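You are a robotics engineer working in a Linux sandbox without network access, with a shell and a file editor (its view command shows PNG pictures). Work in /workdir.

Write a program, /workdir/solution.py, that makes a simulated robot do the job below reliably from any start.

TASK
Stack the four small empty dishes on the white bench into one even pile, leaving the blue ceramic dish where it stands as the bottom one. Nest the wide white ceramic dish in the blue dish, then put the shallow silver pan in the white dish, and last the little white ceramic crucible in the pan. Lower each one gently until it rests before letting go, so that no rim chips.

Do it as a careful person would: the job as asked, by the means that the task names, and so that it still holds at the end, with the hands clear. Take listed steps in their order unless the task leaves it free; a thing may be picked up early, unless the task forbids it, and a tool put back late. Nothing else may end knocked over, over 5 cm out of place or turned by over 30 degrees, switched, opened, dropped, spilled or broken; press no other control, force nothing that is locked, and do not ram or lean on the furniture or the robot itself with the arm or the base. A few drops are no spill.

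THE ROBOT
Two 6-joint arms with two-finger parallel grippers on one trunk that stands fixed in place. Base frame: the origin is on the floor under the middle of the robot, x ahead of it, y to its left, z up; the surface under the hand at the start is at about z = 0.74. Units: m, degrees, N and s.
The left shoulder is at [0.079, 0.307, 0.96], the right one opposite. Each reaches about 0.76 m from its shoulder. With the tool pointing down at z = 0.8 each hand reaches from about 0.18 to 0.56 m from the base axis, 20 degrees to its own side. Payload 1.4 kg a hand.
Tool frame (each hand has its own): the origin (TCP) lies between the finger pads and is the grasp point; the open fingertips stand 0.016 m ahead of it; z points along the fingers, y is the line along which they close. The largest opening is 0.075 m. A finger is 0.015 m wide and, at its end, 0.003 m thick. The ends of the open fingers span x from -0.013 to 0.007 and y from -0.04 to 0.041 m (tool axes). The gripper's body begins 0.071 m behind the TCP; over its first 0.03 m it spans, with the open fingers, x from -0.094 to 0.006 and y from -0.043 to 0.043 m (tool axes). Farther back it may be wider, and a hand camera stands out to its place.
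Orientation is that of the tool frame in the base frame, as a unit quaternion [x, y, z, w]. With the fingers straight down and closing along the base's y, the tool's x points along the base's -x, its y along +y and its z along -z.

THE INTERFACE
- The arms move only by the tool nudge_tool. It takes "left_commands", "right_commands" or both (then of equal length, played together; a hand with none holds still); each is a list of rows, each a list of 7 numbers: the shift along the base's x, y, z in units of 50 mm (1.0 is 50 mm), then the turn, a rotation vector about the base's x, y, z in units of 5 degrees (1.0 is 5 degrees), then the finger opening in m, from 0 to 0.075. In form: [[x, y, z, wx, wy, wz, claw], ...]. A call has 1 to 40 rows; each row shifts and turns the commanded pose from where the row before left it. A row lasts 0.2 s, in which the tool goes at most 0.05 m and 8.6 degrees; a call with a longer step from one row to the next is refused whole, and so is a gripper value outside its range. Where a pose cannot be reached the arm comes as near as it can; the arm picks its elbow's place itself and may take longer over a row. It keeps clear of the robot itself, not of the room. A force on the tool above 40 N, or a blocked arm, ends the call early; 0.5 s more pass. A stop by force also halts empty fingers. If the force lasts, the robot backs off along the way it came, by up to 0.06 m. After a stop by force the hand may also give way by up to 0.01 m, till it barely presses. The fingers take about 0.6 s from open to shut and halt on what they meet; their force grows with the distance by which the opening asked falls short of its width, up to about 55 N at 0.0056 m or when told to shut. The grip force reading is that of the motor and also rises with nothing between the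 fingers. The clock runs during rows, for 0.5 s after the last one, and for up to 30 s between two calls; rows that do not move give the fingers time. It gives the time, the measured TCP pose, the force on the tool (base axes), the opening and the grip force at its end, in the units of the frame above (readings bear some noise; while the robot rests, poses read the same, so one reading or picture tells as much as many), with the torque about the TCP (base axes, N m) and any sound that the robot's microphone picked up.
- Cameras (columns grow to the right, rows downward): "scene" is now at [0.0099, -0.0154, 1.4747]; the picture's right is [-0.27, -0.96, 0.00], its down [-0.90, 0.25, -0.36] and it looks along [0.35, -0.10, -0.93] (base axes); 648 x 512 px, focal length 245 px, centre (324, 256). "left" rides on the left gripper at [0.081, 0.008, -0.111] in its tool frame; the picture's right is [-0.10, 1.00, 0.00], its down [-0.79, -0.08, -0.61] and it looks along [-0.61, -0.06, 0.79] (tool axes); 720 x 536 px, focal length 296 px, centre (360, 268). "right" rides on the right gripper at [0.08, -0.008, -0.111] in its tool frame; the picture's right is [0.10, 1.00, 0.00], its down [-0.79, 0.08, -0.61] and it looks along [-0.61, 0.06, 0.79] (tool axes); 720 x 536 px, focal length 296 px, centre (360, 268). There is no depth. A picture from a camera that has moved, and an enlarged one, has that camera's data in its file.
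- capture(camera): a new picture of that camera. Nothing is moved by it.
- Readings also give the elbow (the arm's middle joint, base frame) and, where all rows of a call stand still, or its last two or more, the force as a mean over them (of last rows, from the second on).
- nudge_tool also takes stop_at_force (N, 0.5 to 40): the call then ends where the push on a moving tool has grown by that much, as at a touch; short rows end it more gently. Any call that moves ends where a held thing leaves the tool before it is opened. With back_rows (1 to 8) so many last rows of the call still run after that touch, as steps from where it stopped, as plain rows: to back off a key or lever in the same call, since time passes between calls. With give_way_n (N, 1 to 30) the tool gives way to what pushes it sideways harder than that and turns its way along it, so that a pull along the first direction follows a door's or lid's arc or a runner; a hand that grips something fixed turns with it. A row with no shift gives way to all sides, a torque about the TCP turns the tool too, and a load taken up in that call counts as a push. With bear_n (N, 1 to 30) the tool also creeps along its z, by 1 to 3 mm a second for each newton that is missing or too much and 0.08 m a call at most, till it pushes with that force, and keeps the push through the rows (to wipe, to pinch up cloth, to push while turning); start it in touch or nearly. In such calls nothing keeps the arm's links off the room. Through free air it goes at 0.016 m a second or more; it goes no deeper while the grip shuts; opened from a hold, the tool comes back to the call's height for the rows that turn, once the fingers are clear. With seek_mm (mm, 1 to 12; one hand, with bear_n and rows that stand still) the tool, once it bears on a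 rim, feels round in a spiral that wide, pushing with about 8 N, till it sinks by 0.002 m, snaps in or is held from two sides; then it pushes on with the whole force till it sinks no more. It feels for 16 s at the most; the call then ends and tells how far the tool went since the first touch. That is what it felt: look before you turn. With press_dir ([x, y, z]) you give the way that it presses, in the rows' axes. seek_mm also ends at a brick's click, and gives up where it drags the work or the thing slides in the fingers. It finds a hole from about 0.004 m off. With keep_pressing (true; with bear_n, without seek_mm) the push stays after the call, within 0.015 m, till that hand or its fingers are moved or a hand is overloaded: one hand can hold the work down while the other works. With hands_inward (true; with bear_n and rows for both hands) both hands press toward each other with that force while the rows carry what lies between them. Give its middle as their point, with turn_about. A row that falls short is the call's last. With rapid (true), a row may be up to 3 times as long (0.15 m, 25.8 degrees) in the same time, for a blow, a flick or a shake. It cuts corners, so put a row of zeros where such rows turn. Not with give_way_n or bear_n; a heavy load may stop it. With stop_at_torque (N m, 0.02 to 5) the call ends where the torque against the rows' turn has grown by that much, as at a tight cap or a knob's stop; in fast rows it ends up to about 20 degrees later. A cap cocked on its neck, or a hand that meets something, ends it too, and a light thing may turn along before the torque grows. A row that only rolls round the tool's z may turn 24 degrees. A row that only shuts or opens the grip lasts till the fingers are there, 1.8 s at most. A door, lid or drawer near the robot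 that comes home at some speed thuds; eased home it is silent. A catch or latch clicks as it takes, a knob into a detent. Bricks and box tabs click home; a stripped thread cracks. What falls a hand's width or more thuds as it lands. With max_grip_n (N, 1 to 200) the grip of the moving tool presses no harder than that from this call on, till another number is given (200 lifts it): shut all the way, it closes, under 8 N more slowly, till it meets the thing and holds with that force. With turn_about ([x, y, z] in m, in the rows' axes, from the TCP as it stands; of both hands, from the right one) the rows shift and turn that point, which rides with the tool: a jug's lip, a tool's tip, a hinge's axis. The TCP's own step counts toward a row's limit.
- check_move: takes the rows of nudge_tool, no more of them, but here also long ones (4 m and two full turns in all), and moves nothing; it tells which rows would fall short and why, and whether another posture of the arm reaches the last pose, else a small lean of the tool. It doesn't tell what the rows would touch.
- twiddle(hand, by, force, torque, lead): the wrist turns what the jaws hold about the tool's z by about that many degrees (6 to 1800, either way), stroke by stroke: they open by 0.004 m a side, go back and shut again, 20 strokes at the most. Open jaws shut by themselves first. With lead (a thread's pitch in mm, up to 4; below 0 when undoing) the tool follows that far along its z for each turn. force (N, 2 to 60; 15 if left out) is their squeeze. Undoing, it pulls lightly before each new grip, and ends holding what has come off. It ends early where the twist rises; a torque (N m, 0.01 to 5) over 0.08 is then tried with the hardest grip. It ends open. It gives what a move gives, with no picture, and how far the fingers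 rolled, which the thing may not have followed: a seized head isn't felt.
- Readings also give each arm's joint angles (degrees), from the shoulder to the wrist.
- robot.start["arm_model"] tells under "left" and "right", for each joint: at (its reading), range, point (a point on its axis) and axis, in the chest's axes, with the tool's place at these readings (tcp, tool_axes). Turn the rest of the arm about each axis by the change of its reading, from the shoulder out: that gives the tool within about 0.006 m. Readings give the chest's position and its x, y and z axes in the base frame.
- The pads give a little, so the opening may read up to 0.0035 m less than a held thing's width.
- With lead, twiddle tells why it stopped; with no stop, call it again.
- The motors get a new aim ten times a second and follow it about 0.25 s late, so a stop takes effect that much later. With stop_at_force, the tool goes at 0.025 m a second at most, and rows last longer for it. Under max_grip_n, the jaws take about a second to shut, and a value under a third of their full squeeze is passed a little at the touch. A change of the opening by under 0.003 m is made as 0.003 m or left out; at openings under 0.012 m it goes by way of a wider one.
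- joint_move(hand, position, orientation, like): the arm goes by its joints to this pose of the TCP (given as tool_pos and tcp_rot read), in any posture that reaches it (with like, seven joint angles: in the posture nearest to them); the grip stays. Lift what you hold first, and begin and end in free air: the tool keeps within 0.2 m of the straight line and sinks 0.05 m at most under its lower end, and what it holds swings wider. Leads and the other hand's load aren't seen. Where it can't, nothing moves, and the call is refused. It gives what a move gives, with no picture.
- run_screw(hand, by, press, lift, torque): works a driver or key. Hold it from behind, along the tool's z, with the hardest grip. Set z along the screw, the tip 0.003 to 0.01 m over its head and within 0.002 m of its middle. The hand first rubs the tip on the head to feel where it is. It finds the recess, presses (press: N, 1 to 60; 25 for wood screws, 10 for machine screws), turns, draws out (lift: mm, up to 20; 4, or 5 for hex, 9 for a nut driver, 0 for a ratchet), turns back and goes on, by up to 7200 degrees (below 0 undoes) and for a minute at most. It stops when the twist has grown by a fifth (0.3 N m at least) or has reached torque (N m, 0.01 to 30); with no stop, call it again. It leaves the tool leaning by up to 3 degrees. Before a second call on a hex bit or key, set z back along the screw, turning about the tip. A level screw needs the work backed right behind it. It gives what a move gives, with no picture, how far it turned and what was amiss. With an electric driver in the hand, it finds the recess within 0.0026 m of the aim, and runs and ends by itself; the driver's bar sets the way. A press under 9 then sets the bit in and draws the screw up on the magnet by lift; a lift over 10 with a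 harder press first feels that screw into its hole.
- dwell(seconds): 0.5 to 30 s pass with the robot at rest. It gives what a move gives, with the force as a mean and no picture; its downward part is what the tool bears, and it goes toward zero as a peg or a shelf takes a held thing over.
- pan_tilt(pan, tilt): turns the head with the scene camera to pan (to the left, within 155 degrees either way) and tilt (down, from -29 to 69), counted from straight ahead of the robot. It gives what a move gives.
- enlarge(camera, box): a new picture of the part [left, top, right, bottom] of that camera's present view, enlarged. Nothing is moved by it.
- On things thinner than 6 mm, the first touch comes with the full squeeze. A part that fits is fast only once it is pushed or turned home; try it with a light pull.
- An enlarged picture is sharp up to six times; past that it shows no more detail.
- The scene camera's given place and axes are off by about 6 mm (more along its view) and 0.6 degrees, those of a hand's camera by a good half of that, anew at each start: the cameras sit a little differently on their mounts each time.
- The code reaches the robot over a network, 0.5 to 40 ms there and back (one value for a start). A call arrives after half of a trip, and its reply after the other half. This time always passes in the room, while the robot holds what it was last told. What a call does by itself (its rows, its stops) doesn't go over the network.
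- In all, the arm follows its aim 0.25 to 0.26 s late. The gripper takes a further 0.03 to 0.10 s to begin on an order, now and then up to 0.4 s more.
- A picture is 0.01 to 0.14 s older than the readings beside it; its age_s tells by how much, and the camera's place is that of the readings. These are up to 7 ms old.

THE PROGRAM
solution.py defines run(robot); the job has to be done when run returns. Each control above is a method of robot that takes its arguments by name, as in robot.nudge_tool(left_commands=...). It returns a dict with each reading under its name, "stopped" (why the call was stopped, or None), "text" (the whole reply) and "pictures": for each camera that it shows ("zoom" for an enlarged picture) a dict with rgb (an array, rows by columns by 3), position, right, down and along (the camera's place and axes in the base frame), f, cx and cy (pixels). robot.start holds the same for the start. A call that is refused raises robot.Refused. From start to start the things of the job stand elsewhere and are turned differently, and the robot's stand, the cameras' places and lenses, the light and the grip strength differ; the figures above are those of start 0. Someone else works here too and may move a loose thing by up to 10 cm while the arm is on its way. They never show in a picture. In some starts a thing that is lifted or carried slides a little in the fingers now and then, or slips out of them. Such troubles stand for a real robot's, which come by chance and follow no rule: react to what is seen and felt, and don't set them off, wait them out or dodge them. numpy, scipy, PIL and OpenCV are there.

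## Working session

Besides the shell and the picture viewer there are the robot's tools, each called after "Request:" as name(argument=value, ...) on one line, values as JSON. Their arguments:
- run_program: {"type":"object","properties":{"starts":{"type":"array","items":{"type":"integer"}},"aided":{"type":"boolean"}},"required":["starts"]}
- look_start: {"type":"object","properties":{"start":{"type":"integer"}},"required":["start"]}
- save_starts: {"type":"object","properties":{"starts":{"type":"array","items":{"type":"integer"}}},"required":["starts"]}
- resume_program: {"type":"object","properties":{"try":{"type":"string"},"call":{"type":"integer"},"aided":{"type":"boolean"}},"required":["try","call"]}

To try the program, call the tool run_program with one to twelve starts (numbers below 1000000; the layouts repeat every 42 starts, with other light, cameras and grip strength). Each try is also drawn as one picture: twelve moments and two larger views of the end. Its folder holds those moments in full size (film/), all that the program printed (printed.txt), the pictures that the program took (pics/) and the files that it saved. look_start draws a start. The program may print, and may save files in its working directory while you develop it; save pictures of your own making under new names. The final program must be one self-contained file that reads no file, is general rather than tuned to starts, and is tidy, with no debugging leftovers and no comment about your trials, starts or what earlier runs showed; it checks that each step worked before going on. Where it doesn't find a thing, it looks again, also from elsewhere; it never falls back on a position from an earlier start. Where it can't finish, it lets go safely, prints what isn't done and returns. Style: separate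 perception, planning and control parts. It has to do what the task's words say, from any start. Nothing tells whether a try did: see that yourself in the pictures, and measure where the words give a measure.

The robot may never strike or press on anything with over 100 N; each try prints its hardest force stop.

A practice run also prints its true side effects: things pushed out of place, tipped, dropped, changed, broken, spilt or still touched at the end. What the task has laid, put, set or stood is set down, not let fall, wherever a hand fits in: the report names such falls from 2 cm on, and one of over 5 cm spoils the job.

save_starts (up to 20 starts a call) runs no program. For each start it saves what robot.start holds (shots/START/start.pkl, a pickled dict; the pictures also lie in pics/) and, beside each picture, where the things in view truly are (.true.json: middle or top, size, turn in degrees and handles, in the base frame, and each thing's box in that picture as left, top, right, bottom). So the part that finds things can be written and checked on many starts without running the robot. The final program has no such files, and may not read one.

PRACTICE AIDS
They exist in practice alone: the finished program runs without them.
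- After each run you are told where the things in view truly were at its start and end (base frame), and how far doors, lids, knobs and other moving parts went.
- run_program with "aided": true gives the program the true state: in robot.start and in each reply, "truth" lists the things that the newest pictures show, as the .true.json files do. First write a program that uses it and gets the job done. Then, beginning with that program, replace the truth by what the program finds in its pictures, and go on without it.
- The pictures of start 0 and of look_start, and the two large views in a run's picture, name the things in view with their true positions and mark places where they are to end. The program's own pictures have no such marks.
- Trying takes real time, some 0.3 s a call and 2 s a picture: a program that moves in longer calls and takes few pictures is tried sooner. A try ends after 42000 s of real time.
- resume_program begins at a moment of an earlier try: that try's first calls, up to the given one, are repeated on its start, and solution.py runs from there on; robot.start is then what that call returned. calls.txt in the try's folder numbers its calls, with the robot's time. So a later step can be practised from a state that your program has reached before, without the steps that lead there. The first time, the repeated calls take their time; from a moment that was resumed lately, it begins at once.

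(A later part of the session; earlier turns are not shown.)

```bash
cd /workdir && cat src/e_ctl.py
```

```text
# ------------------------------------------------------------------- control

class Link:
    """The robot's controls and its newest readings."""

    def __init__(self, robot):
        self.robot, self.readings = robot, robot.start

    def call(self, name, **arguments):
        try:
            reply = getattr(self.robot, name)(**arguments)
        except self.robot.Refused as refusal:
            raise Trouble(f'{name} was refused: {refusal}') from None
        if 'left_tool_pos' in reply:
            self.readings = reply
        return reply

    def enlarge(self, camera, box):
        return View(self.call('enlarge', camera=camera, box=box)['pictures']['zoom'])


class Arm:
    """One soft arm with its gripper and camera.

    A joint only follows once its aim leads by more than its friction, it rests a
    little off its aim, and it sags under a load; all three are made up for. The read
    turn of the hand is off by some degrees; level is the correction, taken from
    dishes that are known to stand flat.
    """
    STIFFNESS = np.array([80.0, 80.0, 80.0, 10.0, 10.0, 10.0])
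    FRICTION = np.radians([0.2, 0.72, 0.36, 0.3, 0.24, 0.25])
    LEAST_STEP = np.radians([0.07, 0.07, 0.1, 0.15, 0.2, 0.3])
    LOST = np.radians(3.5)  # a joint that is farther from its aim than this no longer has that aim
    DOWN = np.diag([-1.0, 1.0, -1.0])

    def __init__(self, link, side):
        start = link.readings
        self.link, self.side = link, side
        self.body = Kinematics(start['arm_model'][side], np.array(start['chest position']))
        self.home = np.array([0.2, 0.45 if side == 'left' else -0.45, 1.0])
        self.level = np.eye(3)
        self.offset = np.zeros(6)
        self.opening = min(self.read('width'), 0.075)
        self.grip = None
        self.aim = self.sent = self.joints()
        place, turn = self.pose()
        self.lens = View(start['pictures'][side])
        self.lens.eye, self.lens.axes = (self.lens.eye - place) @ turn, self.lens.axes @ turn
        self.calibrated = False

    def read(self, name):
        return self.link.readings[f'{self.side}_{name}']

    def joints(self):
        """The joint angles, sharpened by the finer reading of the tool's place."""
        angles = np.radians(self.read('joint angles'))[self.body.real]
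        place, _, jacobian = self.body.forward(angles)
        rows = jacobian[:3]
        return angles + rows.T @ np.linalg.solve(rows @ rows.T + 0.01 * np.eye(3), self.read('tool_pos') - place)

    def pose(self):
        return np.array(self.read('tool_pos')), self.level @ Rotation.from_quat(self.read('tcp_rot')).as_matrix()

    def holding(self):
        return self.grip.dish.carried_by(*self.pose())

    def _sag(self, angles):
        if self.grip is None:
            return 0.0
        _, turn, jacobian = self.body.forward(angles)
        lift = self.grip.dish.shape.load * UP
        return jacobian.T @ np.r_[lift, np.cross(turn @ self.grip.dish.centre, lift)] / self.STIFFNESS

    def _resume_here(self):
        """Take it that the arm's command is where the arm now is."""
        self.aim = self.joints()
        self.sent = self.aim + self._sag(self.aim)

    def _play(self, path, **options):
        rows, sent = [], [self.sent, *(angles + self._sag(angles) for angles in path)]
        poses = [self.body.forward(angles)[:2] for angles in sent]
        for (start, turned), (place, turn) in zip(poses, poses[1:]):
            twist = np.degrees(turn_vector(turn @ turned.T))
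            count = int(max(np.linalg.norm(place - start) / 0.048, np.linalg.norm(twist) / 8.4)) + 1
            rows += [np.r_[(place - start) / 0.05 / count, twist / 5 / count, self.opening].tolist()] * count
        for first in range(0, len(rows), 40):
            reply = self.link.call('nudge_tool', **{f'{self.side}_commands': rows[first:first + 40]}, **options)
            if reply['stopped']:
                self._resume_here()
                raise Trouble(f'the {self.side} arm stopped: {reply["stopped"]}')
        self.aim, self.sent = path[-1], sent[-1]

    def travel(self, poses, step=0.03):
        """Go through the poses along straight lines, to within a centimetre or so."""
        path = self.body.route(self.aim, [(place, self.level.T @ turn) for place, turn in poses], step)
        if path is None:
            raise Trouble(f'a way is out of reach of the {self.side} arm')
        self._play(path)
        if np.abs(self.aim - self.joints()).max() > self.LOST:
            self.offset = np.zeros(6)
            self._resume_here()

    def creep(self, place, turn, step=0.01, learn=True):
        """Make a short move from where the arm has got to, leading each joint by its friction."""
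        now = self.joints()
        goal = self.body.solve(place, self.level.T @ turn, now)
        if goal is None:
            raise Trouble(f'a pose is out of reach of the {self.side} arm')
        change = goal - now
        moving = np.abs(change) > self.LEAST_STEP
        first = np.where(moving, now + self.offset + np.sign(change) * self.FRICTION, self.aim)
        count = int(max(np.linalg.norm(place - self.pose()[0]) / step, np.abs(change).max() / 0.06)) + 1
        self._play([first + moving * change * share for share in np.linspace(0, 1, count + 1)])
        if learn:
            self.offset = np.clip(self.offset + 0.5 * moving * (goal - self.joints()), -0.04, 0.04)

    def settle(self, place, turn, within=0.0012, step=0.01, may_touch=False):
        """Creep until the hand is there. Where it may touch something, it tries less hard and learns nothing."""
        offset = self.offset
        for _ in range(2 if may_touch else 3):
            self.creep(place, turn, step)
            if np.linalg.norm(self.pose()[0] - place) < within:
                break
        if may_touch:
            self.offset = offset

    def shift(self, by, step=0.005):
        place, turn = self.pose()
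        self.creep(place + by, turn, step, learn=False)

    def set_fingers(self, opening, rows=4, **options):
        self.opening = opening
        self._play([self.aim] * rows, **options)

    def relax(self):
        """Neither press nor carry any more."""
        self.grip = None
        self._play([self.joints() + self.offset] * 2)

    def go_home(self):
        place, turn = self.pose()
        if np.linalg.norm(place - self.home) < 0.03:
            return
        self.level, gate = np.eye(3), self.body.gate(place)
        way_out = [(gate, turn)] if place[2] < gate[2] else []
        if self.body.route(self.aim, [*way_out, (self.home, self.DOWN)], 0.03):
            self.travel([*way_out, (self.home, self.DOWN)])
            return
        angles = self.body.solve(self.home, self.DOWN, self.body.rest)
        like = np.zeros(len(self.read('joint angles')))
        like[self.body.real] = np.degrees(angles)
        self.link.call('joint_move', hand=self.side, position=self.home.tolist(), like=like.tolist(),
                       orientation=Rotation.from_matrix(self.DOWN).as_quat().tolist())
        self.aim = self.sent = angles

    def view(self, points):
        """An enlarged picture of these points from the hand camera, with the fingers marked as in the way."""
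        place, turn = self.pose()
        view = self.link.enlarge(self.side, self.lens.box_around((points - place) @ turn, 12))
        view.eye, view.axes = place + turn @ self.lens.eye, view.axes @ self.level.T
        view.block(place + gripper_parts(self.read('width')) @ turn.T)
        return view

    def level_by(self, dish):
        """Correct the hand's turn so that this dish stands flat, and give the dish as it then is."""
        place, correction = self.pose()[0], turn_onto(dish.axis, UP)
        self.level = correction @ self.level
        return replace(dish, centre=place + correction @ (dish.centre - place), axis=UP)

    def calibrate(self, spot):
        """Find where the camera sits from the fingertips, seen against a clear spot of the bench."""
        out = unit((spot - self.body.pivots[0]) * [1, 1, 0])
        turn = frame(UP, out) @ turn_by(np.radians([0, -15, 0])) @ self.DOWN
        place = spot - turn @ (TIP + 0.11 * unit(TIP - self.lens.eye))
        self.opening = 0.06
        self.travel([(self.body.gate(place), turn), (place, turn)])
        sightings = []
        for opening in (0.06, 0.02):
            self.set_fingers(opening)
            place, turn = self.pose()
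            view = self.view(place + (TIP + [[0, -0.05, 0.015], [0, 0.05, -0.03]]) @ turn.T)
            sightings.append((self.read('width'), find_fingertips(view, place, turn, self.read('width'))))
        sightings = [sighting for sighting in sightings if sighting[1] is not None]
        eye = eye_from_fingertips(sightings) if sightings else None
        if eye is not None and np.linalg.norm(eye - self.lens.eye) < 0.012:
            self.lens.eye, self.calibrated = eye, True


class Job:
    ROUNDS = 8

    def __init__(self, robot):
        self.link = Link(robot)
        self.arms = {side: Arm(self.link, side) for side in ('left', 'right')}
        self.mishaps = Counter()
        self.survey = None

    def run(self):
        for attempt in range(self.ROUNDS + 1):
            try:
                self.look_around(attempt)
                if len(self.survey.pile) == len(PILE) or attempt == self.ROUNDS:
                    break
                self.advance(PILE[len(self.survey.pile)])
            except Trouble as trouble:
                print(f'Looking again: {trouble}.')
        stacked = len(self.survey.pile) if self.survey else 1
        missing = ', '.join(shape.name for shape in PILE[stacked:])
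        print(f'Not done, not in the pile: {missing}.' if missing else 'The four dishes are in one even pile.')

    def look_around(self, attempt):
        """Take the hands out of the way and survey the bench, each time from a slightly different angle."""
        for arm in self.arms.values():
            arm.go_home()
        self.link.call('pan_tilt', pan=(0, 6, -6)[attempt % 3], tilt=55)
        wide = View(self.link.call('capture', camera='scene')['pictures']['scene'])
        patch = np.array([[x, y, BENCH] for x in (0.3, 0.72) for y in (-0.27, 0.27)])
        close_ups = [self.link.enlarge('scene', wide.box_around(patch + [0, y, 0], 0)) for y in (0.42, 0, -0.42)]
        self.survey = Survey(wide, close_ups)

    def advance(self, shape):
        if shape not in self.survey.loose:
            raise Trouble(f'the {shape.name} is not in sight')
        plan = plan_transfer({side: arm.body for side, arm in self.arms.items()}, self.survey, shape, self.mishaps)
        arm = self.arms[plan.side]
        if not arm.calibrated:
            self.calibrate(arm)
        origin = self.reach_for(arm, plan)
        try:
            self.take(arm, plan, origin)
            if plan.base:
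                self.put_in_pile(arm, plan)
            else:
                self.put_on_bench(arm, plan.goal, plan.put_from)
        except Trouble:
            self.mishaps[shape, plan.side] += 1
            self.give_up(arm, plan, origin)
            raise

    def calibrate(self, arm):
        spots, room = self.survey.free_spots(0.05)
        handy = arm.body.pivots[0] + [0.42, 0, 0]
        if len(spots):
            arm.calibrate(spots[np.argmin(apart(spots, handy) - 5 * np.minimum(room, 0.09))])

    @staticmethod
    def sight(arm, guess, span):
        """Measure a loose dish with the hand camera."""
        view = arm.view(np.r_[guess.bounds(span), [arm.pose()[0]]])
        dish = locate(view, guess, span)
        if dish.score < (LIKELY if np.linalg.norm(dish.centre - guess.centre) < 0.008 else SURE):
            raise Trouble(f'the {guess.shape.name} is not where it was')
        return arm.level_by(dish) if guess.tilt() < 0.01 else dish

    @staticmethod
    def sight_held(arm, around=()):
        """Measure how the dish sits in the fingers; gives the picture, which also shows the points around."""
        place, turn = arm.pose()
        view = arm.view(np.array([*arm.holding().bounds(0.015), place, *around]))
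        held = locate(view, arm.holding(), 0.015, lean=0.2)
        if held.score < LIKELY:
            raise Trouble(f'the {held.shape.name} is not in the fingers')
        arm.grip = replace(arm.grip, dish=held.seen_from(place, turn))
        view.block([held.bounds(0)])
        return view

    def find_base(self, arm, guess):
        base = locate(self.sight_held(arm, guess.bounds(0.035)), guess, 0.035)
        if base.score < SURE:
            raise Trouble('the pile is not where it was')
        return arm.level_by(base)

    def follow_base(self, arm, base):
        return arm.level_by(follow(self.sight_held(arm, base.bounds(0.008)), base))

    def reach_for(self, arm, plan):
        """Bring the open fingers round the dish, looking on the way; gives the dish as the hand sees it."""
        shape = plan.dish.shape
        place, turn = plan.grip.pose(plan.dish, plan.take_from)
        arm.opening = shape.open_to
        arm.travel([(arm.body.gate(place), turn), (place + HOVER * UP, turn)])
        dish = self.sight(arm, plan.dish, 0.03)
        for _ in range(4):
            place, turn = plan.grip.pose(dish, plan.take_from)
            arm.settle(place - (shape.grip_depth + 0.018) * turn[:, 2], turn, 0.003)
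            before, dish = dish, self.sight(arm, dish, 0.012)
            if apart(before.centre, dish.centre) < 0.005:
                return dish
        raise Trouble(f'the {shape.name} does not keep still')

    def take(self, arm, plan, dish):
        """Put the fingers round the dish or its wall, close them, and lift it a little."""
        shape = dish.shape
        entry = np.array([0, 0, -0.0025]) + 0.0015 * plan.grip.outward if shape.flare else np.zeros(3)
        for _ in range(5):
            place, turn = plan.grip.pose(dish, plan.take_from)
            arm.settle(place + turn @ entry, turn, 0.002, 0.006, may_touch=True)
            dish = self.sight(arm, dish, 0.008)
            place, turn = arm.pose()
            miss = (plan.grip.pose(dish, plan.take_from)[0] - place) @ turn + entry
            if (np.abs(miss[:2]) < [0.005, 0.0035]).all() and -0.005 < miss[2] < 0.0015 + 0.05 * shape.grip_depth:
                break
            if miss[2] > 0.003:
                arm.settle(place + turn @ (miss - [0, 0, miss[2] + 0.006]), turn, 0.002, may_touch=True)
        else:
            raise Trouble(f'the fingers do not get round the {shape.name}')
        if shape.flare:
            arm.opening = 0.012
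            arm.shift(turn @ (miss - entry), 0.001)
        arm.set_fingers(0.0, 7, max_grip_n=shape.squeeze)
        arm.grip = replace(plan.grip, dish=dish.seen_from(*arm.pose()))
        arm.settle(arm.pose()[0] + CLEAR * UP, turn, 0.005, 0.005)
        self.sight_held(arm)

    def carry(self, arm, end, azimuth):
        arm.travel(carry_poses(self.survey, arm.grip, *arm.pose(), end, azimuth), 0.021)

    def put_on_bench(self, arm, goal, azimuth):
        self.carry(arm, goal.moved(CLEAR * UP), azimuth)
        arm.settle(*arm.grip.pose(goal.moved(CLEAR * UP), azimuth), 0.003)
        self.lower(arm, goal, azimuth, 0.018)
        self.release(arm)

    def put_in_pile(self, arm, plan):
        """Centre the dish over the pile by sight, let it down till it rests there, and let go."""
        shape, base, azimuth = plan.dish.shape, plan.base, plan.put_from
        depth, aside = plan.goal.centre[2] - base.centre[2], shape.aside * heading(azimuth)

        def over_base(height):
            return Dish(shape, base.centre + height * UP + aside, UP)

        off_camera = -arm.grip.pose(plan.goal, azimuth)[1][:, 0] * [0.025, 0.025, 0] * bool(shape.flare)
        self.carry(arm, over_base(shape.height + CLEAR).moved(off_camera), azimuth)
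        base = self.find_base(arm, base)
        arm.settle(*arm.grip.pose(over_base(shape.height + 0.02), azimuth), 0.004)
        for height in (shape.height + 0.008, depth + 0.013):
            for _ in range(3):
                arm.settle(*arm.grip.pose(over_base(height), azimuth), step=0.005, may_touch=height < shape.height)
                base = self.follow_base(arm, base)
                if apart(arm.holding().centre, base.centre + aside) < 0.002 and arm.holding().tilt() < shape.askew / 3:
                    break
        allowance = np.zeros(3)
        for tolerance in (0.0028, 0.0035, 0.0045, 0.007):
            self.lower(arm, over_base(depth).moved(allowance), azimuth, 0.003)
            base = self.follow_base(arm, base)
            miss = arm.holding().centre - over_base(depth).centre
            if np.hypot(*miss[:2]) < tolerance and miss[2] < tolerance and arm.holding().tilt() < shape.askew:
                self.release(arm)
                return
            allowance -= 0.5 * miss * [1, 1, 0]
            arm.shift(0.008 * UP)
            arm.settle(*arm.grip.pose(over_base(depth + 0.013).moved(allowance), azimuth), may_touch=True)
            base = self.follow_base(arm, base)
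        raise Trouble(f'the {shape.name} does not sit evenly')

    @staticmethod
    def lower(arm, goal, azimuth, doubt):
        """Let the dish down in small steps until the hand no longer follows; the goal's height is known to doubt.

        A soft arm that bears on something slides outward, so the steps below the goal go inward as well.
        """
        step, outward = min(0.003, doubt / 2), unit((goal.centre - arm.body.pivots[0]) * [1, 1, 0])
        for height in (doubt + 0.004, *np.arange(doubt, -doubt - 0.007, -step)):
            before = arm.holding().centre[2]
            shift = height * UP + 0.8 * np.clip(height, -0.003, 0) * outward
            arm.creep(*arm.grip.pose(goal.moved(shift), azimuth), 0.002, learn=False)
            above = arm.holding().centre[2] - goal.centre[2]
            stuck = before - arm.holding().centre[2] < step / 2
            if stuck and above - height > (0.002 if above < 0.002 and doubt < 0.005 else 0.004):
                return
        raise Trouble(f'the {goal.shape.name} does not come to rest')

    def release(self, arm):
        grip, width = arm.grip, arm.read('width')
        arm.relax()
        for more in (0, 0.004, 0.008):
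            arm.set_fingers(min(width + grip.dish.shape.let_go_by + more, 0.075), 5)
            if arm.read('grip_force') < 2:
                break
        self.back_out(arm, grip)

    @staticmethod
    def back_out(arm, grip):
        """Draw the fingers back along their length, keeping the outer one off a wall that leans over it."""
        way = -arm.pose()[1] @ (UP + 0.25 * grip.outward * bool(grip.dish.shape.flare))
        arm.shift(0.035 * way, 0.004)
        arm.travel([(arm.pose()[0] + 0.035 * UP, arm.pose()[1])])

    def give_up(self, arm, plan, origin):
        """Free the hand: what it still holds is set down where it came from."""
        if arm.grip and arm.read('width') > 0.0008:
            place, turn = arm.pose()
            arm.travel([(place + 0.015 * UP, turn)], 0.01)
            self.put_on_bench(arm, origin, plan.take_from)
        else:
            arm.grip = None
            self.back_out(arm, plan.grip)


def run(robot):
    Job(robot).run()
```

```bash
cd /workdir && cat debug.py ed.py brief.sh lg.py t14.py mont.py; ls runs
```

```text
# ---- debug wrapper
import pickle, traceback
np.set_printoptions(precision=1, suppress=True, linewidth=220)
D = dict(n=0, truth={}, log=[], job=None, lines=[], brief=[])
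NAMES = {'rinsing dish': BLUE, 'etching dish': WHITE, 'weighing pan': PAN, 'crucible': CRUCIBLE}
def say(*a, brief=False):
    line = f"{D['n']:3d} " + ' '.join(str(x) for x in a); D['lines'].append(line)
    if brief: D['brief'].append(line)
_print = print
def print(*a): say(*a, brief=True)
def draw(view, dishes):
    img = view.rgb.astype(np.uint8)[:, :, ::-1].copy()
    img[view.blocked] = img[view.blocked] // 4 * 3 + np.uint8([0, 25, 40])
    for d in dishes:
        for e, col in zip(d.shape.edges, [(0, 0, 255), (0, 160, 0), (255, 0, 255), (0, 140, 255), (255, 100, 0)]):
            _, uv, _, seen = outline(view, d, e, [o for o in dishes if o is not d], 60)
            for p in uv[seen & view.shows(uv)]:
                cv2.circle(img, tuple(np.rint(p * 16).astype(int)), 18, col, -1, cv2.LINE_AA, 4)
    return img
def tr(shape):
    t = next((D['truth'].get(n) for n, s in NAMES.items() if s is shape), None)
    return '' if not t else f"T{np.array(t['centre'])*1000} foot {t['foot_top_z'][0]} tilt {t['tilt']}"
def wrap(cls, name):
    def deco(f):
        old = getattr(cls, name); setattr(cls, name, lambda *a, **k: f(old, *a, **k))
    return deco
@wrap(Link, 'call')
def _(old, self, name, **k):
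    D['n'] += 1; r = old(self, name, **k)
    for t in r.get('truth', []): D['truth'][t['name']] = t
    if r.get('stopped'): say('STOP', r['stopped'])
    D['log'].append(dict(kind='call', n=D['n'], name=name, args=k, text=r.get('text', '')[:1500] if name != 'enlarge' else ''))
    if 'ound' in r.get('text', ''): say('SOUND', [l for l in r['text'].split('\n') if 'ound' in l], brief=True)
    return r
_locate = locate
def locate(view, guess, span, others=(), lean=0.1):
    d = _locate(view, guess, span, others, lean)
    cv2.imwrite(f"f{D['n']:03d}_{d.shape.name[:3]}.jpg", draw(view, [d, *others]), [cv2.IMWRITE_JPEG_QUALITY, 88])
    D['log'].append(dict(kind='locate', n=D['n'], eye=view.eye, axes=view.axes, name=d.shape.name, guess=(guess.centre, guess.axis), span=span, lean=lean, fit=(d.centre, d.axis, d.score), others=[(o.shape.name, o.centre, o.axis) for o in others], truth={n: D['truth'].get(n) for n in NAMES}, f=view.focal, middle=view.middle, blocked=np.packbits(view.blocked)))
    say('  fit', d.shape.name[:5], f'{d.score:.2f}', d.centre * 1000, 'moved', (d.centre - guess.centre) * 1000, 'tilt', np.degrees(d.axis[:2]), tr(d.shape))
    return d
@wrap(Arm, 'creep')
def _(old, self, place, turn, *a, **k):
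    q0 = self.joints(); old(self, place, turn, *a, **k); p, R = self.pose()
    D['log'].append(dict(kind='creep', n=D['n'], side=self.side, q0=q0, q=self.joints(), aim=self.aim, sent=self.sent, held=self.grip and self.grip.dish.shape.name, sag=self._sag(self.aim)))
    say('    creep z', f'{p[2]*1000:.1f}', 'err', (p - place) * 1000, np.degrees(turn_vector(R @ turn.T)), 'F', self.read('ft_force'), 'w', self.read('width'))
@wrap(Arm, 'travel')
def _(old, self, *a, **k):
    old(self, *a, **k); say('    travel lead', np.degrees(self.aim - self.joints()), 'q', np.degrees(self.joints()).round().astype(int), 'off', np.degrees(self.offset))
@wrap(Arm, 'calibrate')
def _(old, self, spot):
    e = self.lens.eye; old(self, spot); say('calibrate', self.side, spot * 1000, self.calibrated, (self.lens.eye - e) * 1000, brief=not self.calibrated)
@wrap(Arm, 'set_fingers')
def _(old, self, *a, **k):
    old(self, *a, **k); say('  fingers', a, self.read('width'), self.read('grip_force'))
def true_of(shape):
    t = next((D['truth'].get(n) for n, s in NAMES.items() if s is shape), None)
    return t and (np.array(t['centre']) + [0, 0, shape.height / 2]) * 1000
def _rel(old, self, arm, *a, **k):
    r = old(self, arm, *a, **k); g = arm.grip.dish; rel = (arm.holding().centre - r.centre) * 1000
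    T = true_of(g.shape) - true_of(r.shape) if D['truth'] else None
    D['log'].append(dict(kind='rel', n=D['n'], name=g.shape.name, rel=rel, true=T))
    say('  held', g.centre * 1000, np.degrees(np.arcsin(g.axis[:2])), 'level', np.degrees(turn_vector(arm.level)), f'rel {rel} true {T}'); return r
wrap(Job, 'find_base')(_rel); wrap(Job, 'follow_base')(_rel)
_follow = follow
def follow(view, guess):
    d = _follow(view, guess)
    cv2.imwrite(f"f{D['n']:03d}_{d.shape.name[:3]}.jpg", draw(view, [d]), [cv2.IMWRITE_JPEG_QUALITY, 88])
    say('  follow', d.shape.name[:5], 'KEPT' if d is guess else f'{d.score:.2f}', 'moved', (d.centre - guess.centre) * 1000); return d
@wrap(Job, 'release')
def _(old, self, arm):
    say('RELEASE', arm.grip.dish.shape.name, tr(arm.grip.dish.shape)); old(self, arm)
@wrap(Job, 'look_around')
def _(old, self, *a):
    old(self, *a); s = self.survey
    say('SURVEY pile', len(s.pile))
    for d in s.dishes(): say('   ', d.shape.name[:5], f'{d.score:.2f}', d.centre * 1000, f'{np.degrees(d.tilt()):.1f}', tr(d.shape))
_tone = tone
def tone(view, points, bc):
    c = _tone(view, points, bc); D['log'].append(dict(kind='tone', n=D['n'], at=points.reshape(-1, 3).mean(0), count=points.size // 3, c=c)); return c
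_plan = plan_transfer
def plan_transfer(*a):
    p = _plan(*a); say('PLAN', p.dish.shape.name, p.side, f'{p.merit:.2f}', np.degrees(np.arcsin(p.grip.dish.axis[:2])), np.degrees([p.take_from, p.put_from]), 'RELAY %s' % (p.goal.centre * 1000) if p.base is None else '', brief=p.base is None); return p
_run = run
def run(robot):
    try: _run(robot)
    except Exception: say(traceback.format_exc(), brief=True)
    finally:
        if D['truth']: say('END off', *(np.round((true_of(s) - true_of(BLUE))).astype(int) for s in PILE[1:]), brief=True)
        open('log.txt', 'w').write('\n'.join(D['lines']) + '\n'); pickle.dump(D['log'], open('log.pkl', 'wb')); _print('\n'.join(D['brief']))
def sub(p,a,b,n=1):
    s=open(p).read(); assert a in s,(p,a); open(p,'w').write(s.replace(a,b,n))
def between(p,a,b,new):
    s=open(p).read(); i=s.index(a); j=s.index(b,i); open(p,'w').write(s[:i]+new+s[j:])
A,B,C,P,E=['/workdir/src/%s.py'%f for f in('a_head','b_perc','c_survey','d_plan','e_ctl')]
#!/bin/sh
# brief.sh run from to : log without creeps and survey rows
awk -v a=$2 -v b=$3 '$1>=a && $1<=b' runs/$1/log.txt | grep -v -E "$4^\s*[0-9]+     (blue|white|pan|cruci) " | sed -E 's/ +/ /g; s/\[ /[/g; s/ \]/]/g' | cut -c1-170
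import pickle,glob,cv2,numpy as np,main
from main import *
SH={s.name:s for s in PILE}
def logged(run,name=None,hand=True):
    calls=[l.split() for l in open(f'runs/{run}/calls.txt') if l[0].isdigit()]
    ns=[int(c[0]) for c in calls if c[3]=='enlarge']; files=sorted(glob.glob(f'runs/{run}/pics/*_zoom.png'))
    assert len(ns)==len(files),(run,len(ns),len(files))
    F=dict(zip(ns,files))
    for e in pickle.load(open(f'runs/{run}/log.pkl','rb')):
        if e['kind']!='locate' or (name and e['name']!=name) or (e['eye'][2]<1.3)!=hand: continue
        rgb=cv2.imread(F[e['n']])[:,:,::-1]
        v=View(dict(rgb=rgb,position=e['eye'],right=e['axes'][0],down=e['axes'][1],along=e['axes'][2],f=e['f'],cx=e['middle'][0]+.5,cy=e['middle'][1]+.5))
        v.blocked=np.unpackbits(e['blocked'])[:v.blocked.size].reshape(v.blocked.shape).astype(bool)
        s=SH[e['name']]
        yield e,v,Dish(s,*e['guess']),Dish(s,*e['fit'])
def draw(view,dishes):
    img=view.rgb.astype(np.uint8)[:,:,::-1].copy()
    for d in dishes:
        for e,col in zip(d.shape.edges,[(0,0,255),(0,160,0),(255,0,255),(0,140,255),(255,100,0),(0,0,0)]):
            _,uv,_,seen=outline(view,d,e,[o for o in dishes if o is not d],60)
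            for p in uv[seen&view.shows(uv)]: cv2.circle(img,tuple(np.rint(p*16).astype(int)),20,col,-1,cv2.LINE_AA,4)
    return img
from lg import *
import sys
from mont import mont
np.set_printoptions(precision=1,suppress=True,linewidth=200)
def variant(name):
    if name=='unsigned':
        e=list(CRUCIBLE.edges); e[0]=replace(e[0],part='lip'); return replace(CRUCIBLE,edges=tuple(e))
    return CRUCIBLE
ims=[]
for run in sys.argv[1:]:
  for e,v,g,d in logged(run,'crucible'):
    out=[]
    for n in('signed','unsigned'):
        f=locate(v,replace(g,shape=variant(n)),e['span'],lean=e['lean'])
        out.append(f"{f.score:.2f} {(f.centre-d.centre)*1e3} {np.degrees(f.axis[:2])}")
    if d.score<.47: print(run[4:],e['n'],f'{d.score:.2f}',np.degrees(d.axis[:2]),'|',' | '.join(out)); ims.append(draw(v,[f]))
mont(ims[:12],4,'v/a.jpg',.5)
import sys,cv2,numpy as np
def mont(files,cols,out,scale=1.0):
    ims=[cv2.imread(f) if isinstance(f,str) else f for f in files]
    h=max(i.shape[0] for i in ims); w=max(i.shape[1] for i in ims)
    rows=(len(ims)+cols-1)//cols
    M=np.zeros((rows*h,cols*w,3),np.uint8)
    for k,i in enumerate(ims):
        M[k//cols*h:k//cols*h+i.shape[0],k%cols*w:k%cols*w+i.shape[1]]=i
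    if scale!=1: M=cv2.resize(M,None,fx=scale,fy=scale,interpolation=cv2.INTER_AREA if scale<1 else cv2.INTER_CUBIC)
    cv2.imwrite(out,M)
if __name__=='__main__':
    mont(sys.argv[4:],int(sys.argv[2]),sys.argv[1],float(sys.argv[3]))
004_start24
005_start0
006_start21
007_start1
007_start2
007_start21
007_start5
008_start21
009_start21
010_start21
011_start0
011_start21
012_start0
012_start21
013_start21
014_start21
014_start3
014_start4
014_start6
015_start4
016_start4
017_start4
018_start3
018_start4
018_start7
018_start8
```

```bash
cd /workdir && ./brief.sh 018_start3 60 170 'travel|' | head -120; ls runs/018_start3 | head -80
```

```text
 60 fit white 0.53 [590.7 -39. 803.8] moved [0.3 -0.1 0.1] tilt [-0. -0.1] T[585. -41. 788.] foot 0.772 tilt 0
 60 follow blue 0.61 moved [2.4 2.1 0.1]
 60 held [-3.5 -55.2 19.1] [0.1 -15.2] level [-2. -1.1 0.] rel [-1.4 -0.9 25.1] true [0. -1. 23.]
 61 creep z 805.1 err [0.5 -1.4 1.3] [-0.1 -0.2 0.3] F [6.0, -4.0, -0.7] w 0.0024
 62 creep z 799.1 err [-0.7 -0.4 -0.7] [0.2 0.3 0.2] F [-8.0, 4.5, 0.1] w 0.0024
 63 creep z 799.2 err [-0.8 -0.4 0.9] [0.2 0.3 0.2] F [-1.4, 0.4, -0.2] w 0.0024
 64 creep z 799.1 err [-0.9 -0.5 2.3] [0.1 0.2 0.2] F [1.3, -1.1, 1.2] w 0.0024
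 65 creep z 799.3 err [0.3 -1.1 4.] [-0.1 0.1 0.2] F [5.9, -4.4, -0.3] w 0.0024
 66 fit white 0.53 [592.6 -38.6 794.3] moved [1.2 -0.2 -1.] tilt [-0.5 -0.1] T[586. -40. 781.] foot 0.765 tilt 1
 66 follow blue 0.47 moved [-0.2 -0.2 -0.]
 66 held [-3.8 -56.1 20.3] [0.5 -14.8] level [-2. -1.1 0.] rel [0.7 -0.3 15.5] true [0. 0. 16.]
 66 RELEASE white dish T[586. -40. 781.] foot 0.765 tilt 1
 68 fingers (0.0164, 5) 0.0164 0.0
 69 creep z 826.5 err [-1.2 -0.6 -5.9] [0.3 0.3 -0.3] F [8.1, -3.7, -0.1] w 0.0164
 76 fit white 0.58 [583. -40.8 798.5] moved [-3.6 0.2 4.5] tilt [0.1 0.5] T[585. -40. 781.] foot 0.765 tilt 1
 76 fit pan 0.28 [572.9 -51.3 781.8] moved [-13.8 -10.2 -0.7] tilt [-0.7 -0.7] T[522. -184. 748.] foot 0.74 tilt 0
 76 SURVEY pile 2
 76 PLAN pan right 0.99 [0. -19.] [0. 12.] 
 78 fit pan 0.62 [517.1 -196.6 744.] moved [-4.6 -11.3 -9.5] tilt [3.3 -0.5] T[522. -184. 748.] foot 0.74 tilt 0
 79 creep z 777.8 err [0.3 -2.3 -0.2] [-0.2 0. -0.5] F [-0.3, 0.7, 2.3] w 0.021
 80 fit pan 0.60 [522. -197.4 747.2] moved [-0.2 -0. 0.4] tilt [-0. -0.] T[522. -184. 748.] foot 0.74 tilt 0
 81 creep z 757.2 err [-0.8 -1. 0.1] [0.2 0.2 -0.4] F [-4.4, -0.2, 2.1] w 0.021
 82 fit pan 0.59 [521.7 -196.4 746.6] moved [-0.3 1. -0.5] tilt [-0. -0.1] T[522. -184. 748.] foot 0.74 tilt 0
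 83 creep z 755.1 err [1.6 0.5 0.9] [-0. 0.1 0.6] F [-1.8, -0.7, 1.4] w 0.012
 84 fingers (0.0, 7) 0.0016 55.2
 85 creep z 778.7 err [-0.7 0. -1.7] [0.3 0.2 0.1] F [-0.2, -0.5, -2.8] w 0.0016
 86 fit pan 0.56 [519.4 -201.1 772.5] moved [-1.5 -4.1 2.9] tilt [0.3 -0.] T[521. -189. 771.] foot 0.763 tilt 1
 88 fit pan 0.56 [588.3 -17.6 839.7] moved [0.4 0.4 -0.2] tilt [0. -1.1] T[590. -1. 843.] foot 0.833 tilt 3
 88 fit white 0.60 [581.3 -56. 784.9] moved [-5.4 -14.9 -9.1] tilt [1.4 1.7] T[585. -40. 781.] foot 0.765 tilt 1
 88 held [2.7 -38.1 19.6] [0.3 -18.8] level [1.1 -4.7 -0.1] rel [5.6 36.7 56.] true [5. 39. 53.8]
 89 creep z 823.6 err [-0.4 -0.7 -1.] [0.1 0.3 0.] F [8.2, 7.5, -1.4] w 0.0016
 90 creep z 813.1 err [-0.3 1. 0.5] [-0.1 0.2 0.1] F [-3.8, -2.7, 1.4] w 0.0016
 91 fit pan 0.56 [585.1 -53. 807.] moved [-0.3 -0.5 0.3] tilt [0.4 0.6] T[584. -39. 803.] foot 0.794 tilt 1
 91 follow white KEPT moved [0. 0. 0.]
 91 held [3.2 -37.8 19.2] [-0.1 -19.1] level [1.1 -4.7 -0.1] rel [2.2 1.2 22.2] true [-1. 1. 13.8]
 92 creep z 795.0 err [1.4 -0.1 2.9] [0.1 0. -0.1] F [-0.7, 0.3, 1.4] w 0.0016
 93 creep z 792.9 err [-0.4 1.3 0.8] [0.2 0.2 0.3] F [2.6, 2.0, -0.2] w 0.0016
 94 fit pan 0.63 [585.9 -50.6 785.1] moved [0.7 1.5 -1.8] tilt [-0.8 -0.6] T[584. -37. 783.] foot 0.774 tilt 1
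 94 follow white KEPT moved [0. 0. 0.]
 94 held [1.9 -38.1 21.2] [0.1 -18.] level [1.1 -4.7 -0.1] rel [3.1 3.6 0.3] true [-1. 3. -6.2]
 95 creep z 797.6 err [1.3 -0.2 2.9] [0.2 -0.4 -0.] F [-3.3, -2.3, 0.4] w 0.0016
 96 creep z 795.6 err [0.1 1.8 0.9] [-0. 0.1 0.1] F [-4.6, -3.5, 0.4] w 0.0016
 97 fit pan 0.64 [585.8 -51.4 787.2] moved [-0. 0.3 0.] tilt [0. -0.1] T[584. -39. 785.] foot 0.775 tilt 2
 97 follow white KEPT moved [0. 0. 0.]
 97 held [1.6 -38.2 21.2] [0.2 -17.9] level [1.1 -4.7 -0.1] rel [3. 2.8 2.3] true [-1. 1. -4.2]
 98 creep z 792.5 err [-0.6 -1.2 -2.3] [-0. 0.1 -0.1] F [-5.3, -3.5, 1.4] w 0.0016
 99 creep z 794.9 err [-0.1 1.7 0.1] [-0.1 0.1 0.1] F [-9.4, -4.5, 0.0] w 0.0016
100 fit pan 0.65 [585.1 -52.1 786.3] moved [-0.5 -0.3 -0.] tilt [0.4 0.2] T[584. -39. 784.] foot 0.774 tilt 2
100 follow white KEPT moved [0. 0. 0.]
100 held [1.7 -37.7 21.1] [0.1 -18.2] level [1.1 -4.7 -0.1] rel [2.3 2.1 1.5] true [-1. 1. -5.2]
101 creep z 791.4 err [1.2 -0.3 2.8] [0.1 0. -0.1] F [4.6, 3.7, -0.3] w 0.0016
102 creep z 787.7 err [1.1 1.6 3.1] [0.2 -0.1 0.1] F [-3.0, -2.2, 2.1] w 0.0016
103 creep z 787.2 err [2.3 2.9 4.1] [0.4 -0.2 0.1] F [2.9, 1.8, 1.3] w 0.0016
104 fit pan 0.68 [588.5 -50.5 779.3] moved [0.4 0.1 0.2] tilt [-0.8 -0.5] T[587. -38. 777.] foot 0.769 tilt 1
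104 follow white KEPT moved [0. 0. 0.]
104 held [1.8 -38.1 21.1] [0.2 -17.5] level [1.1 -4.7 -0.1] rel [5.7 3.6 -5.6] true [2. 2. -12.2]
105 creep z 792.5 err [-0.5 0.2 -2.7] [-0.1 0.2 0.1] F [-0.9, -0.2, -2.2] w 0.0016
106 creep z 793.7 err [1.3 -0.1 -1.2] [0.1 0. -0.1] F [7.3, 4.8, -1.5] w 0.0016
107 creep z 793.7 err [0.3 1.8 -1.2] [0.1 0. -0.] F [4.2, 1.9, -2.3] w 0.0016
108 fit pan 0.67 [584.4 -53.3 785.] moved [-0.2 0. -0.1] tilt [0.4 0.1] T[583. -40. 782.] foot 0.772 tilt 2
108 follow white KEPT moved [0. 0. 0.]
108 held [1.7 -37.9 21.1] [0.1 -17.9] level [1.1 -4.7 -0.1] rel [1.6 0.9 0.1] true [-2. 0. -7.2]
109 creep z 791.8 err [2. 0.5 3.] [0.1 0. -0.2] F [3.8, 3.7, -0.3] w 0.0016
110 creep z 788.4 err [2.6 2.8 3.6] [0.4 -0.5 0.1] F [5.4, 2.8, -0.1] w 0.0016
111 creep z 786.8 err [3.4 3.1 3.5] [0.5 -0.7 0.1] F [-3.1, -2.7, 1.0] w 0.0016
112 creep z 786.1 err [5. 1.3 4.3] [0.4 -0.9 -0.1] F [-5.1, -2.6, 1.0] w 0.0016
113 fit pan 0.68 [589.9 -53.7 778.5] moved [0.4 0.1 0.2] tilt [-1.3 -0.6] T[587. -39. 777.] foot 0.769 tilt 1
113 follow white KEPT moved [0. 0. 0.]
113 held [1.7 -38.3 21.1] [0.2 -17.5] level [1.1 -4.7 -0.1] rel [7.1 0.5 -6.3] true [2. 1. -12.2]
114 creep z 794.8 err [1.5 0.9 0.7] [0.2 0. 0.] F [11.3, 7.5, -2.1] w 0.0016
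115 creep z 794.4 err [0.4 -0.4 -0.6] [-0.1 0. -0.1] F [10.5, 6.3, -1.8] w 0.0016
116 fit pan 0.67 [582.3 -55.6 785.7] moved [-0.4 -0.2 -0.] tilt [0.4 0.4] T[581. -43. 782.] foot 0.772 tilt 2
116 follow white KEPT moved [0. 0. 0.]
116 held [1.8 -37.9 21.] [0.1 -17.9] level [1.1 -4.7 -0.1] rel [-0.5 -1.4 0.9] true [-4. -3. -7.2]
117 creep z 793.8 err [1.9 0.8 5.1] [-0.1 0. 0.1] F [1.5, 0.3, -1.0] w 0.0016
118 fit pan 0.68 [584.5 -54.1 785.5] moved [0.3 0.1 0.1] tilt [0.1 0.] T[583. -42. 783.] foot 0.773 tilt 2
118 follow white KEPT moved [0. 0. 0.]
118 held [1.8 -38.2 21.] [0.2 -17.9] level [1.1 -4.7 -0.1] rel [1.7 0.1 0.7] true [-2. -2. -6.2]
119 creep z 798.2 err [-1. 0.1 -3.6] [-0.3 0.4 0.] F [0.0, -0.7, -2.1] w 0.0016
120 creep z 794.6 err [1.4 0.7 0.] [0. -0. 0.1] F [5.8, 3.8, -1.2] w 0.0016
121 creep z 794.0 err [1.3 -0. -0.6] [-0. 0.1 0.1] F [4.9, 3.8, -0.4] w 0.0016
122 fit pan 0.66 [584.1 -54.6 785.6] moved [-0.2 0.1 -0.1] tilt [0.2 0.] T[582. -41. 782.] foot 0.773 tilt 2
122 follow white KEPT moved [0. 0. 0.]
122 held [1.7 -38. 21.] [0.2 -18.1] level [1.1 -4.7 -0.1] rel [1.2 -0.4 0.8] true [-3. -1. -7.2]
123 creep z 793.7 err [2.5 1.5 5.2] [0.4 -0.3 0.1] F [4.3, 3.1, 0.3] w 0.0016
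124 fit pan 0.67 [585.3 -53.4 785.5] moved [-0.1 -0.2 -0.3] tilt [-0.2 -0.2] T[584. -40. 783.] foot 0.774 tilt 1
124 follow white KEPT moved [0. 0. 0.]
124 held [1.9 -37.8 21.2] [0.1 -18.1] level [1.1 -4.7 -0.1] rel [2.5 0.8 0.6] true [-1. 0. -6.2]
125 creep z 797.9 err [-1.1 0.1 -3.8] [-0.3 0.4 0.2] F [0.1, -0.5, -2.5] w 0.0016
126 creep z 796.6 err [1.9 1.8 1.8] [0.2 -0.1 0.1] F [6.1, 3.5, -0.1] w 0.0016
127 creep z 793.9 err [0.4 0.9 -0.9] [0. 0.1 0.1] F [5.6, 4.0, -1.8] w 0.0016
128 fit pan 0.66 [583.4 -53.8 785.7] moved [-0. 0. 0.2] tilt [0. 0.1] T[582. -41. 782.] foot 0.773 tilt 2
128 follow white KEPT moved [0. 0. 0.]
128 held [1.8 -37.9 21.] [-0. -18.1] level [1.1 -4.7 -0.1] rel [0.6 0.4 0.8] true [-3. -1. -7.2]
131 creep z 781.2 err [0.5 -0.1 0.8] [0.1 0.2 -0.2] F [-0.9, 0.1, 1.0] w 0.0016
132 creep z 777.8 err [0. 0.1 0.4] [0.1 0.2 -0.1] F [-0.6, -0.3, 1.5] w 0.0016
133 creep z 773.6 err [-0.7 0.5 0.2] [0.1 0.4 -0.1] F [-3.7, -2.0, 2.0] w 0.0016
134 creep z 771.2 err [0. -0. 0.8] [0.1 0.2 -0.1] F [1.0, 0.1, 1.4] w 0.0016
135 creep z 768.4 err [-0.3 0.2 1.] [0.1 0.2 -0.1] F [0.0, 0.1, 1.4] w 0.0016
136 creep z 764.9 err [-0.4 0.4 0.5] [0.1 0.2 -0.1] F [-1.1, -0.4, 2.6] w 0.0016
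137 creep z 762.1 err [-0.6 -0.3 0.7] [0.1 0.2 -0.1] F [-0.4, 0.2, 2.6] w 0.0016
138 creep z 759.0 err [-1. 0.2 0.6] [0.1 0.2 -0.1] F [-0.3, -0.1, 2.2] w 0.0016
139 creep z 757.9 err [0.3 0.5 2.5] [0.2 -0.2 -0.1] F [-1.5, -0.6, 2.3] w 0.0016
140 creep z 755.9 err [3.9 1.1 3.5] [0.5 -0.9 -0.] F [0.5, 0.0, 4.5] w 0.0016
141 creep z 755.8 err [4. 1.2 6.4] [0.5 -0.9 -0.] F [-0.7, -0.7, 4.8] w 0.0016
141 RELEASE pan T[525. -186. 748.] foot 0.74 tilt 1
143 fingers (0.0051, 5) 0.0054 0.1
144 creep z 789.7 err [1. 0.3 0.3] [0.3 -0.3 -0.1] F [4.5, 0.5, -2.0] w 0.0054
145 Looking again: the pan does not sit evenly.
151 fit white 0.58 [582.5 -40.8 798.8] moved [-3.8 0.3 4.8] tilt [-0.4 0.7] T[585. -40. 781.] foot 0.764 tilt 1
151 fit pan 0.27 [573.2 -33.8 777.9] moved [-13.1 7.3 -4.6] tilt [-1.1 0.3] T[525. -186. 748.] foot 0.74 tilt 0
151 SURVEY pile 2
151 PLAN pan right 0.99 [0. -19.] [0. 12.] 
153 fit pan 0.62 [520.4 -197.8 744.3] moved [-4.3 -10.9 -9.2] tilt [3.6 -0.4] T[525. -186. 748.] foot 0.74 tilt 0
154 creep z 777.9 err [-0.8 -0.5 -0.7] [0.1 -0.2 -0.2] F [-4.8, 0.1, 1.3] w 0.0214
155 fit pan 0.61 [524.4 -199. 746.7] moved [-1.5 -0.5 -0.7] tilt [0. -0.1] T[525. -186. 748.] foot 0.74 tilt 0
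156 creep z 757.0 err [-1.4 -0.2 0.4] [0.1 0.2 -0.1] F [-3.7, -0.8, 2.2] w 0.0214
157 fit pan 0.60 [524.9 -198.4 747.2] moved [0.5 0.6 0.5] tilt [-0.3 -0.] T[525. -186. 748.] foot 0.74 tilt 0
158 creep z 756.0 err [0.8 0. 1.5] [-0. -0.2 0.] F [-2.6, 0.0, 1.5] w 0.0124
159 fingers (0.0, 7) 0.0016 54.8
calls.txt
f007_whi.jpg
f014_whi.jpg
f016_whi.jpg
f018_whi.jpg
f021_whi.jpg
f025_whi.jpg
f034_whi.jpg
f041_whi.jpg
f043_whi.jpg
f045_whi.jpg
f049_whi.jpg
f051_blu.jpg
f051_whi.jpg
f057_blu.jpg
f057_whi.jpg
f060_blu.jpg
f060_whi.jpg
f066_blu.jpg
f066_whi.jpg
f076_pan.jpg
f076_whi.jpg
f078_pan.jpg
f080_pan.jpg
f082_pan.jpg
f086_pan.jpg
f088_pan.jpg
f088_whi.jpg
f091_pan.jpg
f091_whi.jpg
f094_pan.jpg
f094_whi.jpg
f097_pan.jpg
f097_whi.jpg
f100_pan.jpg
f100_whi.jpg
f104_pan.jpg
f104_whi.jpg
f108_pan.jpg
f108_whi.jpg
f113_pan.jpg
f113_whi.jpg
f116_pan.jpg
f116_whi.jpg
f118_pan.jpg
f118_whi.jpg
f122_pan.jpg
f122_whi.jpg
f124_pan.jpg
f124_whi.jpg
f128_pan.jpg
f128_whi.jpg
f151_pan.jpg
f151_whi.jpg
f153_pan.jpg
f155_pan.jpg
f157_pan.jpg
f161_pan.jpg
f163_pan.jpg
f163_whi.jpg
f168_pan.jpg
f168_whi.jpg
f172_pan.jpg
f172_whi.jpg
f176_pan.jpg
f176_whi.jpg
f179_pan.jpg
f179_whi.jpg
f186_pan.jpg
f186_whi.jpg
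f196_cru.jpg
f196_pan.jpg
f196_whi.jpg
f198_cru.jpg
f201_cru.jpg
f204_cru.jpg
f207_cru.jpg
f228_cru.jpg
f228_pan.jpg
f228_whi.jpg
```

```bash
cd /workdir && R=runs/018_start3; python3 mont.py v/a.jpg 2 1.0 $R/f088_whi.jpg $R/f091_whi.jpg $R/f094_whi.jpg $R/f104_whi.jpg
```

```text
(no output)
```

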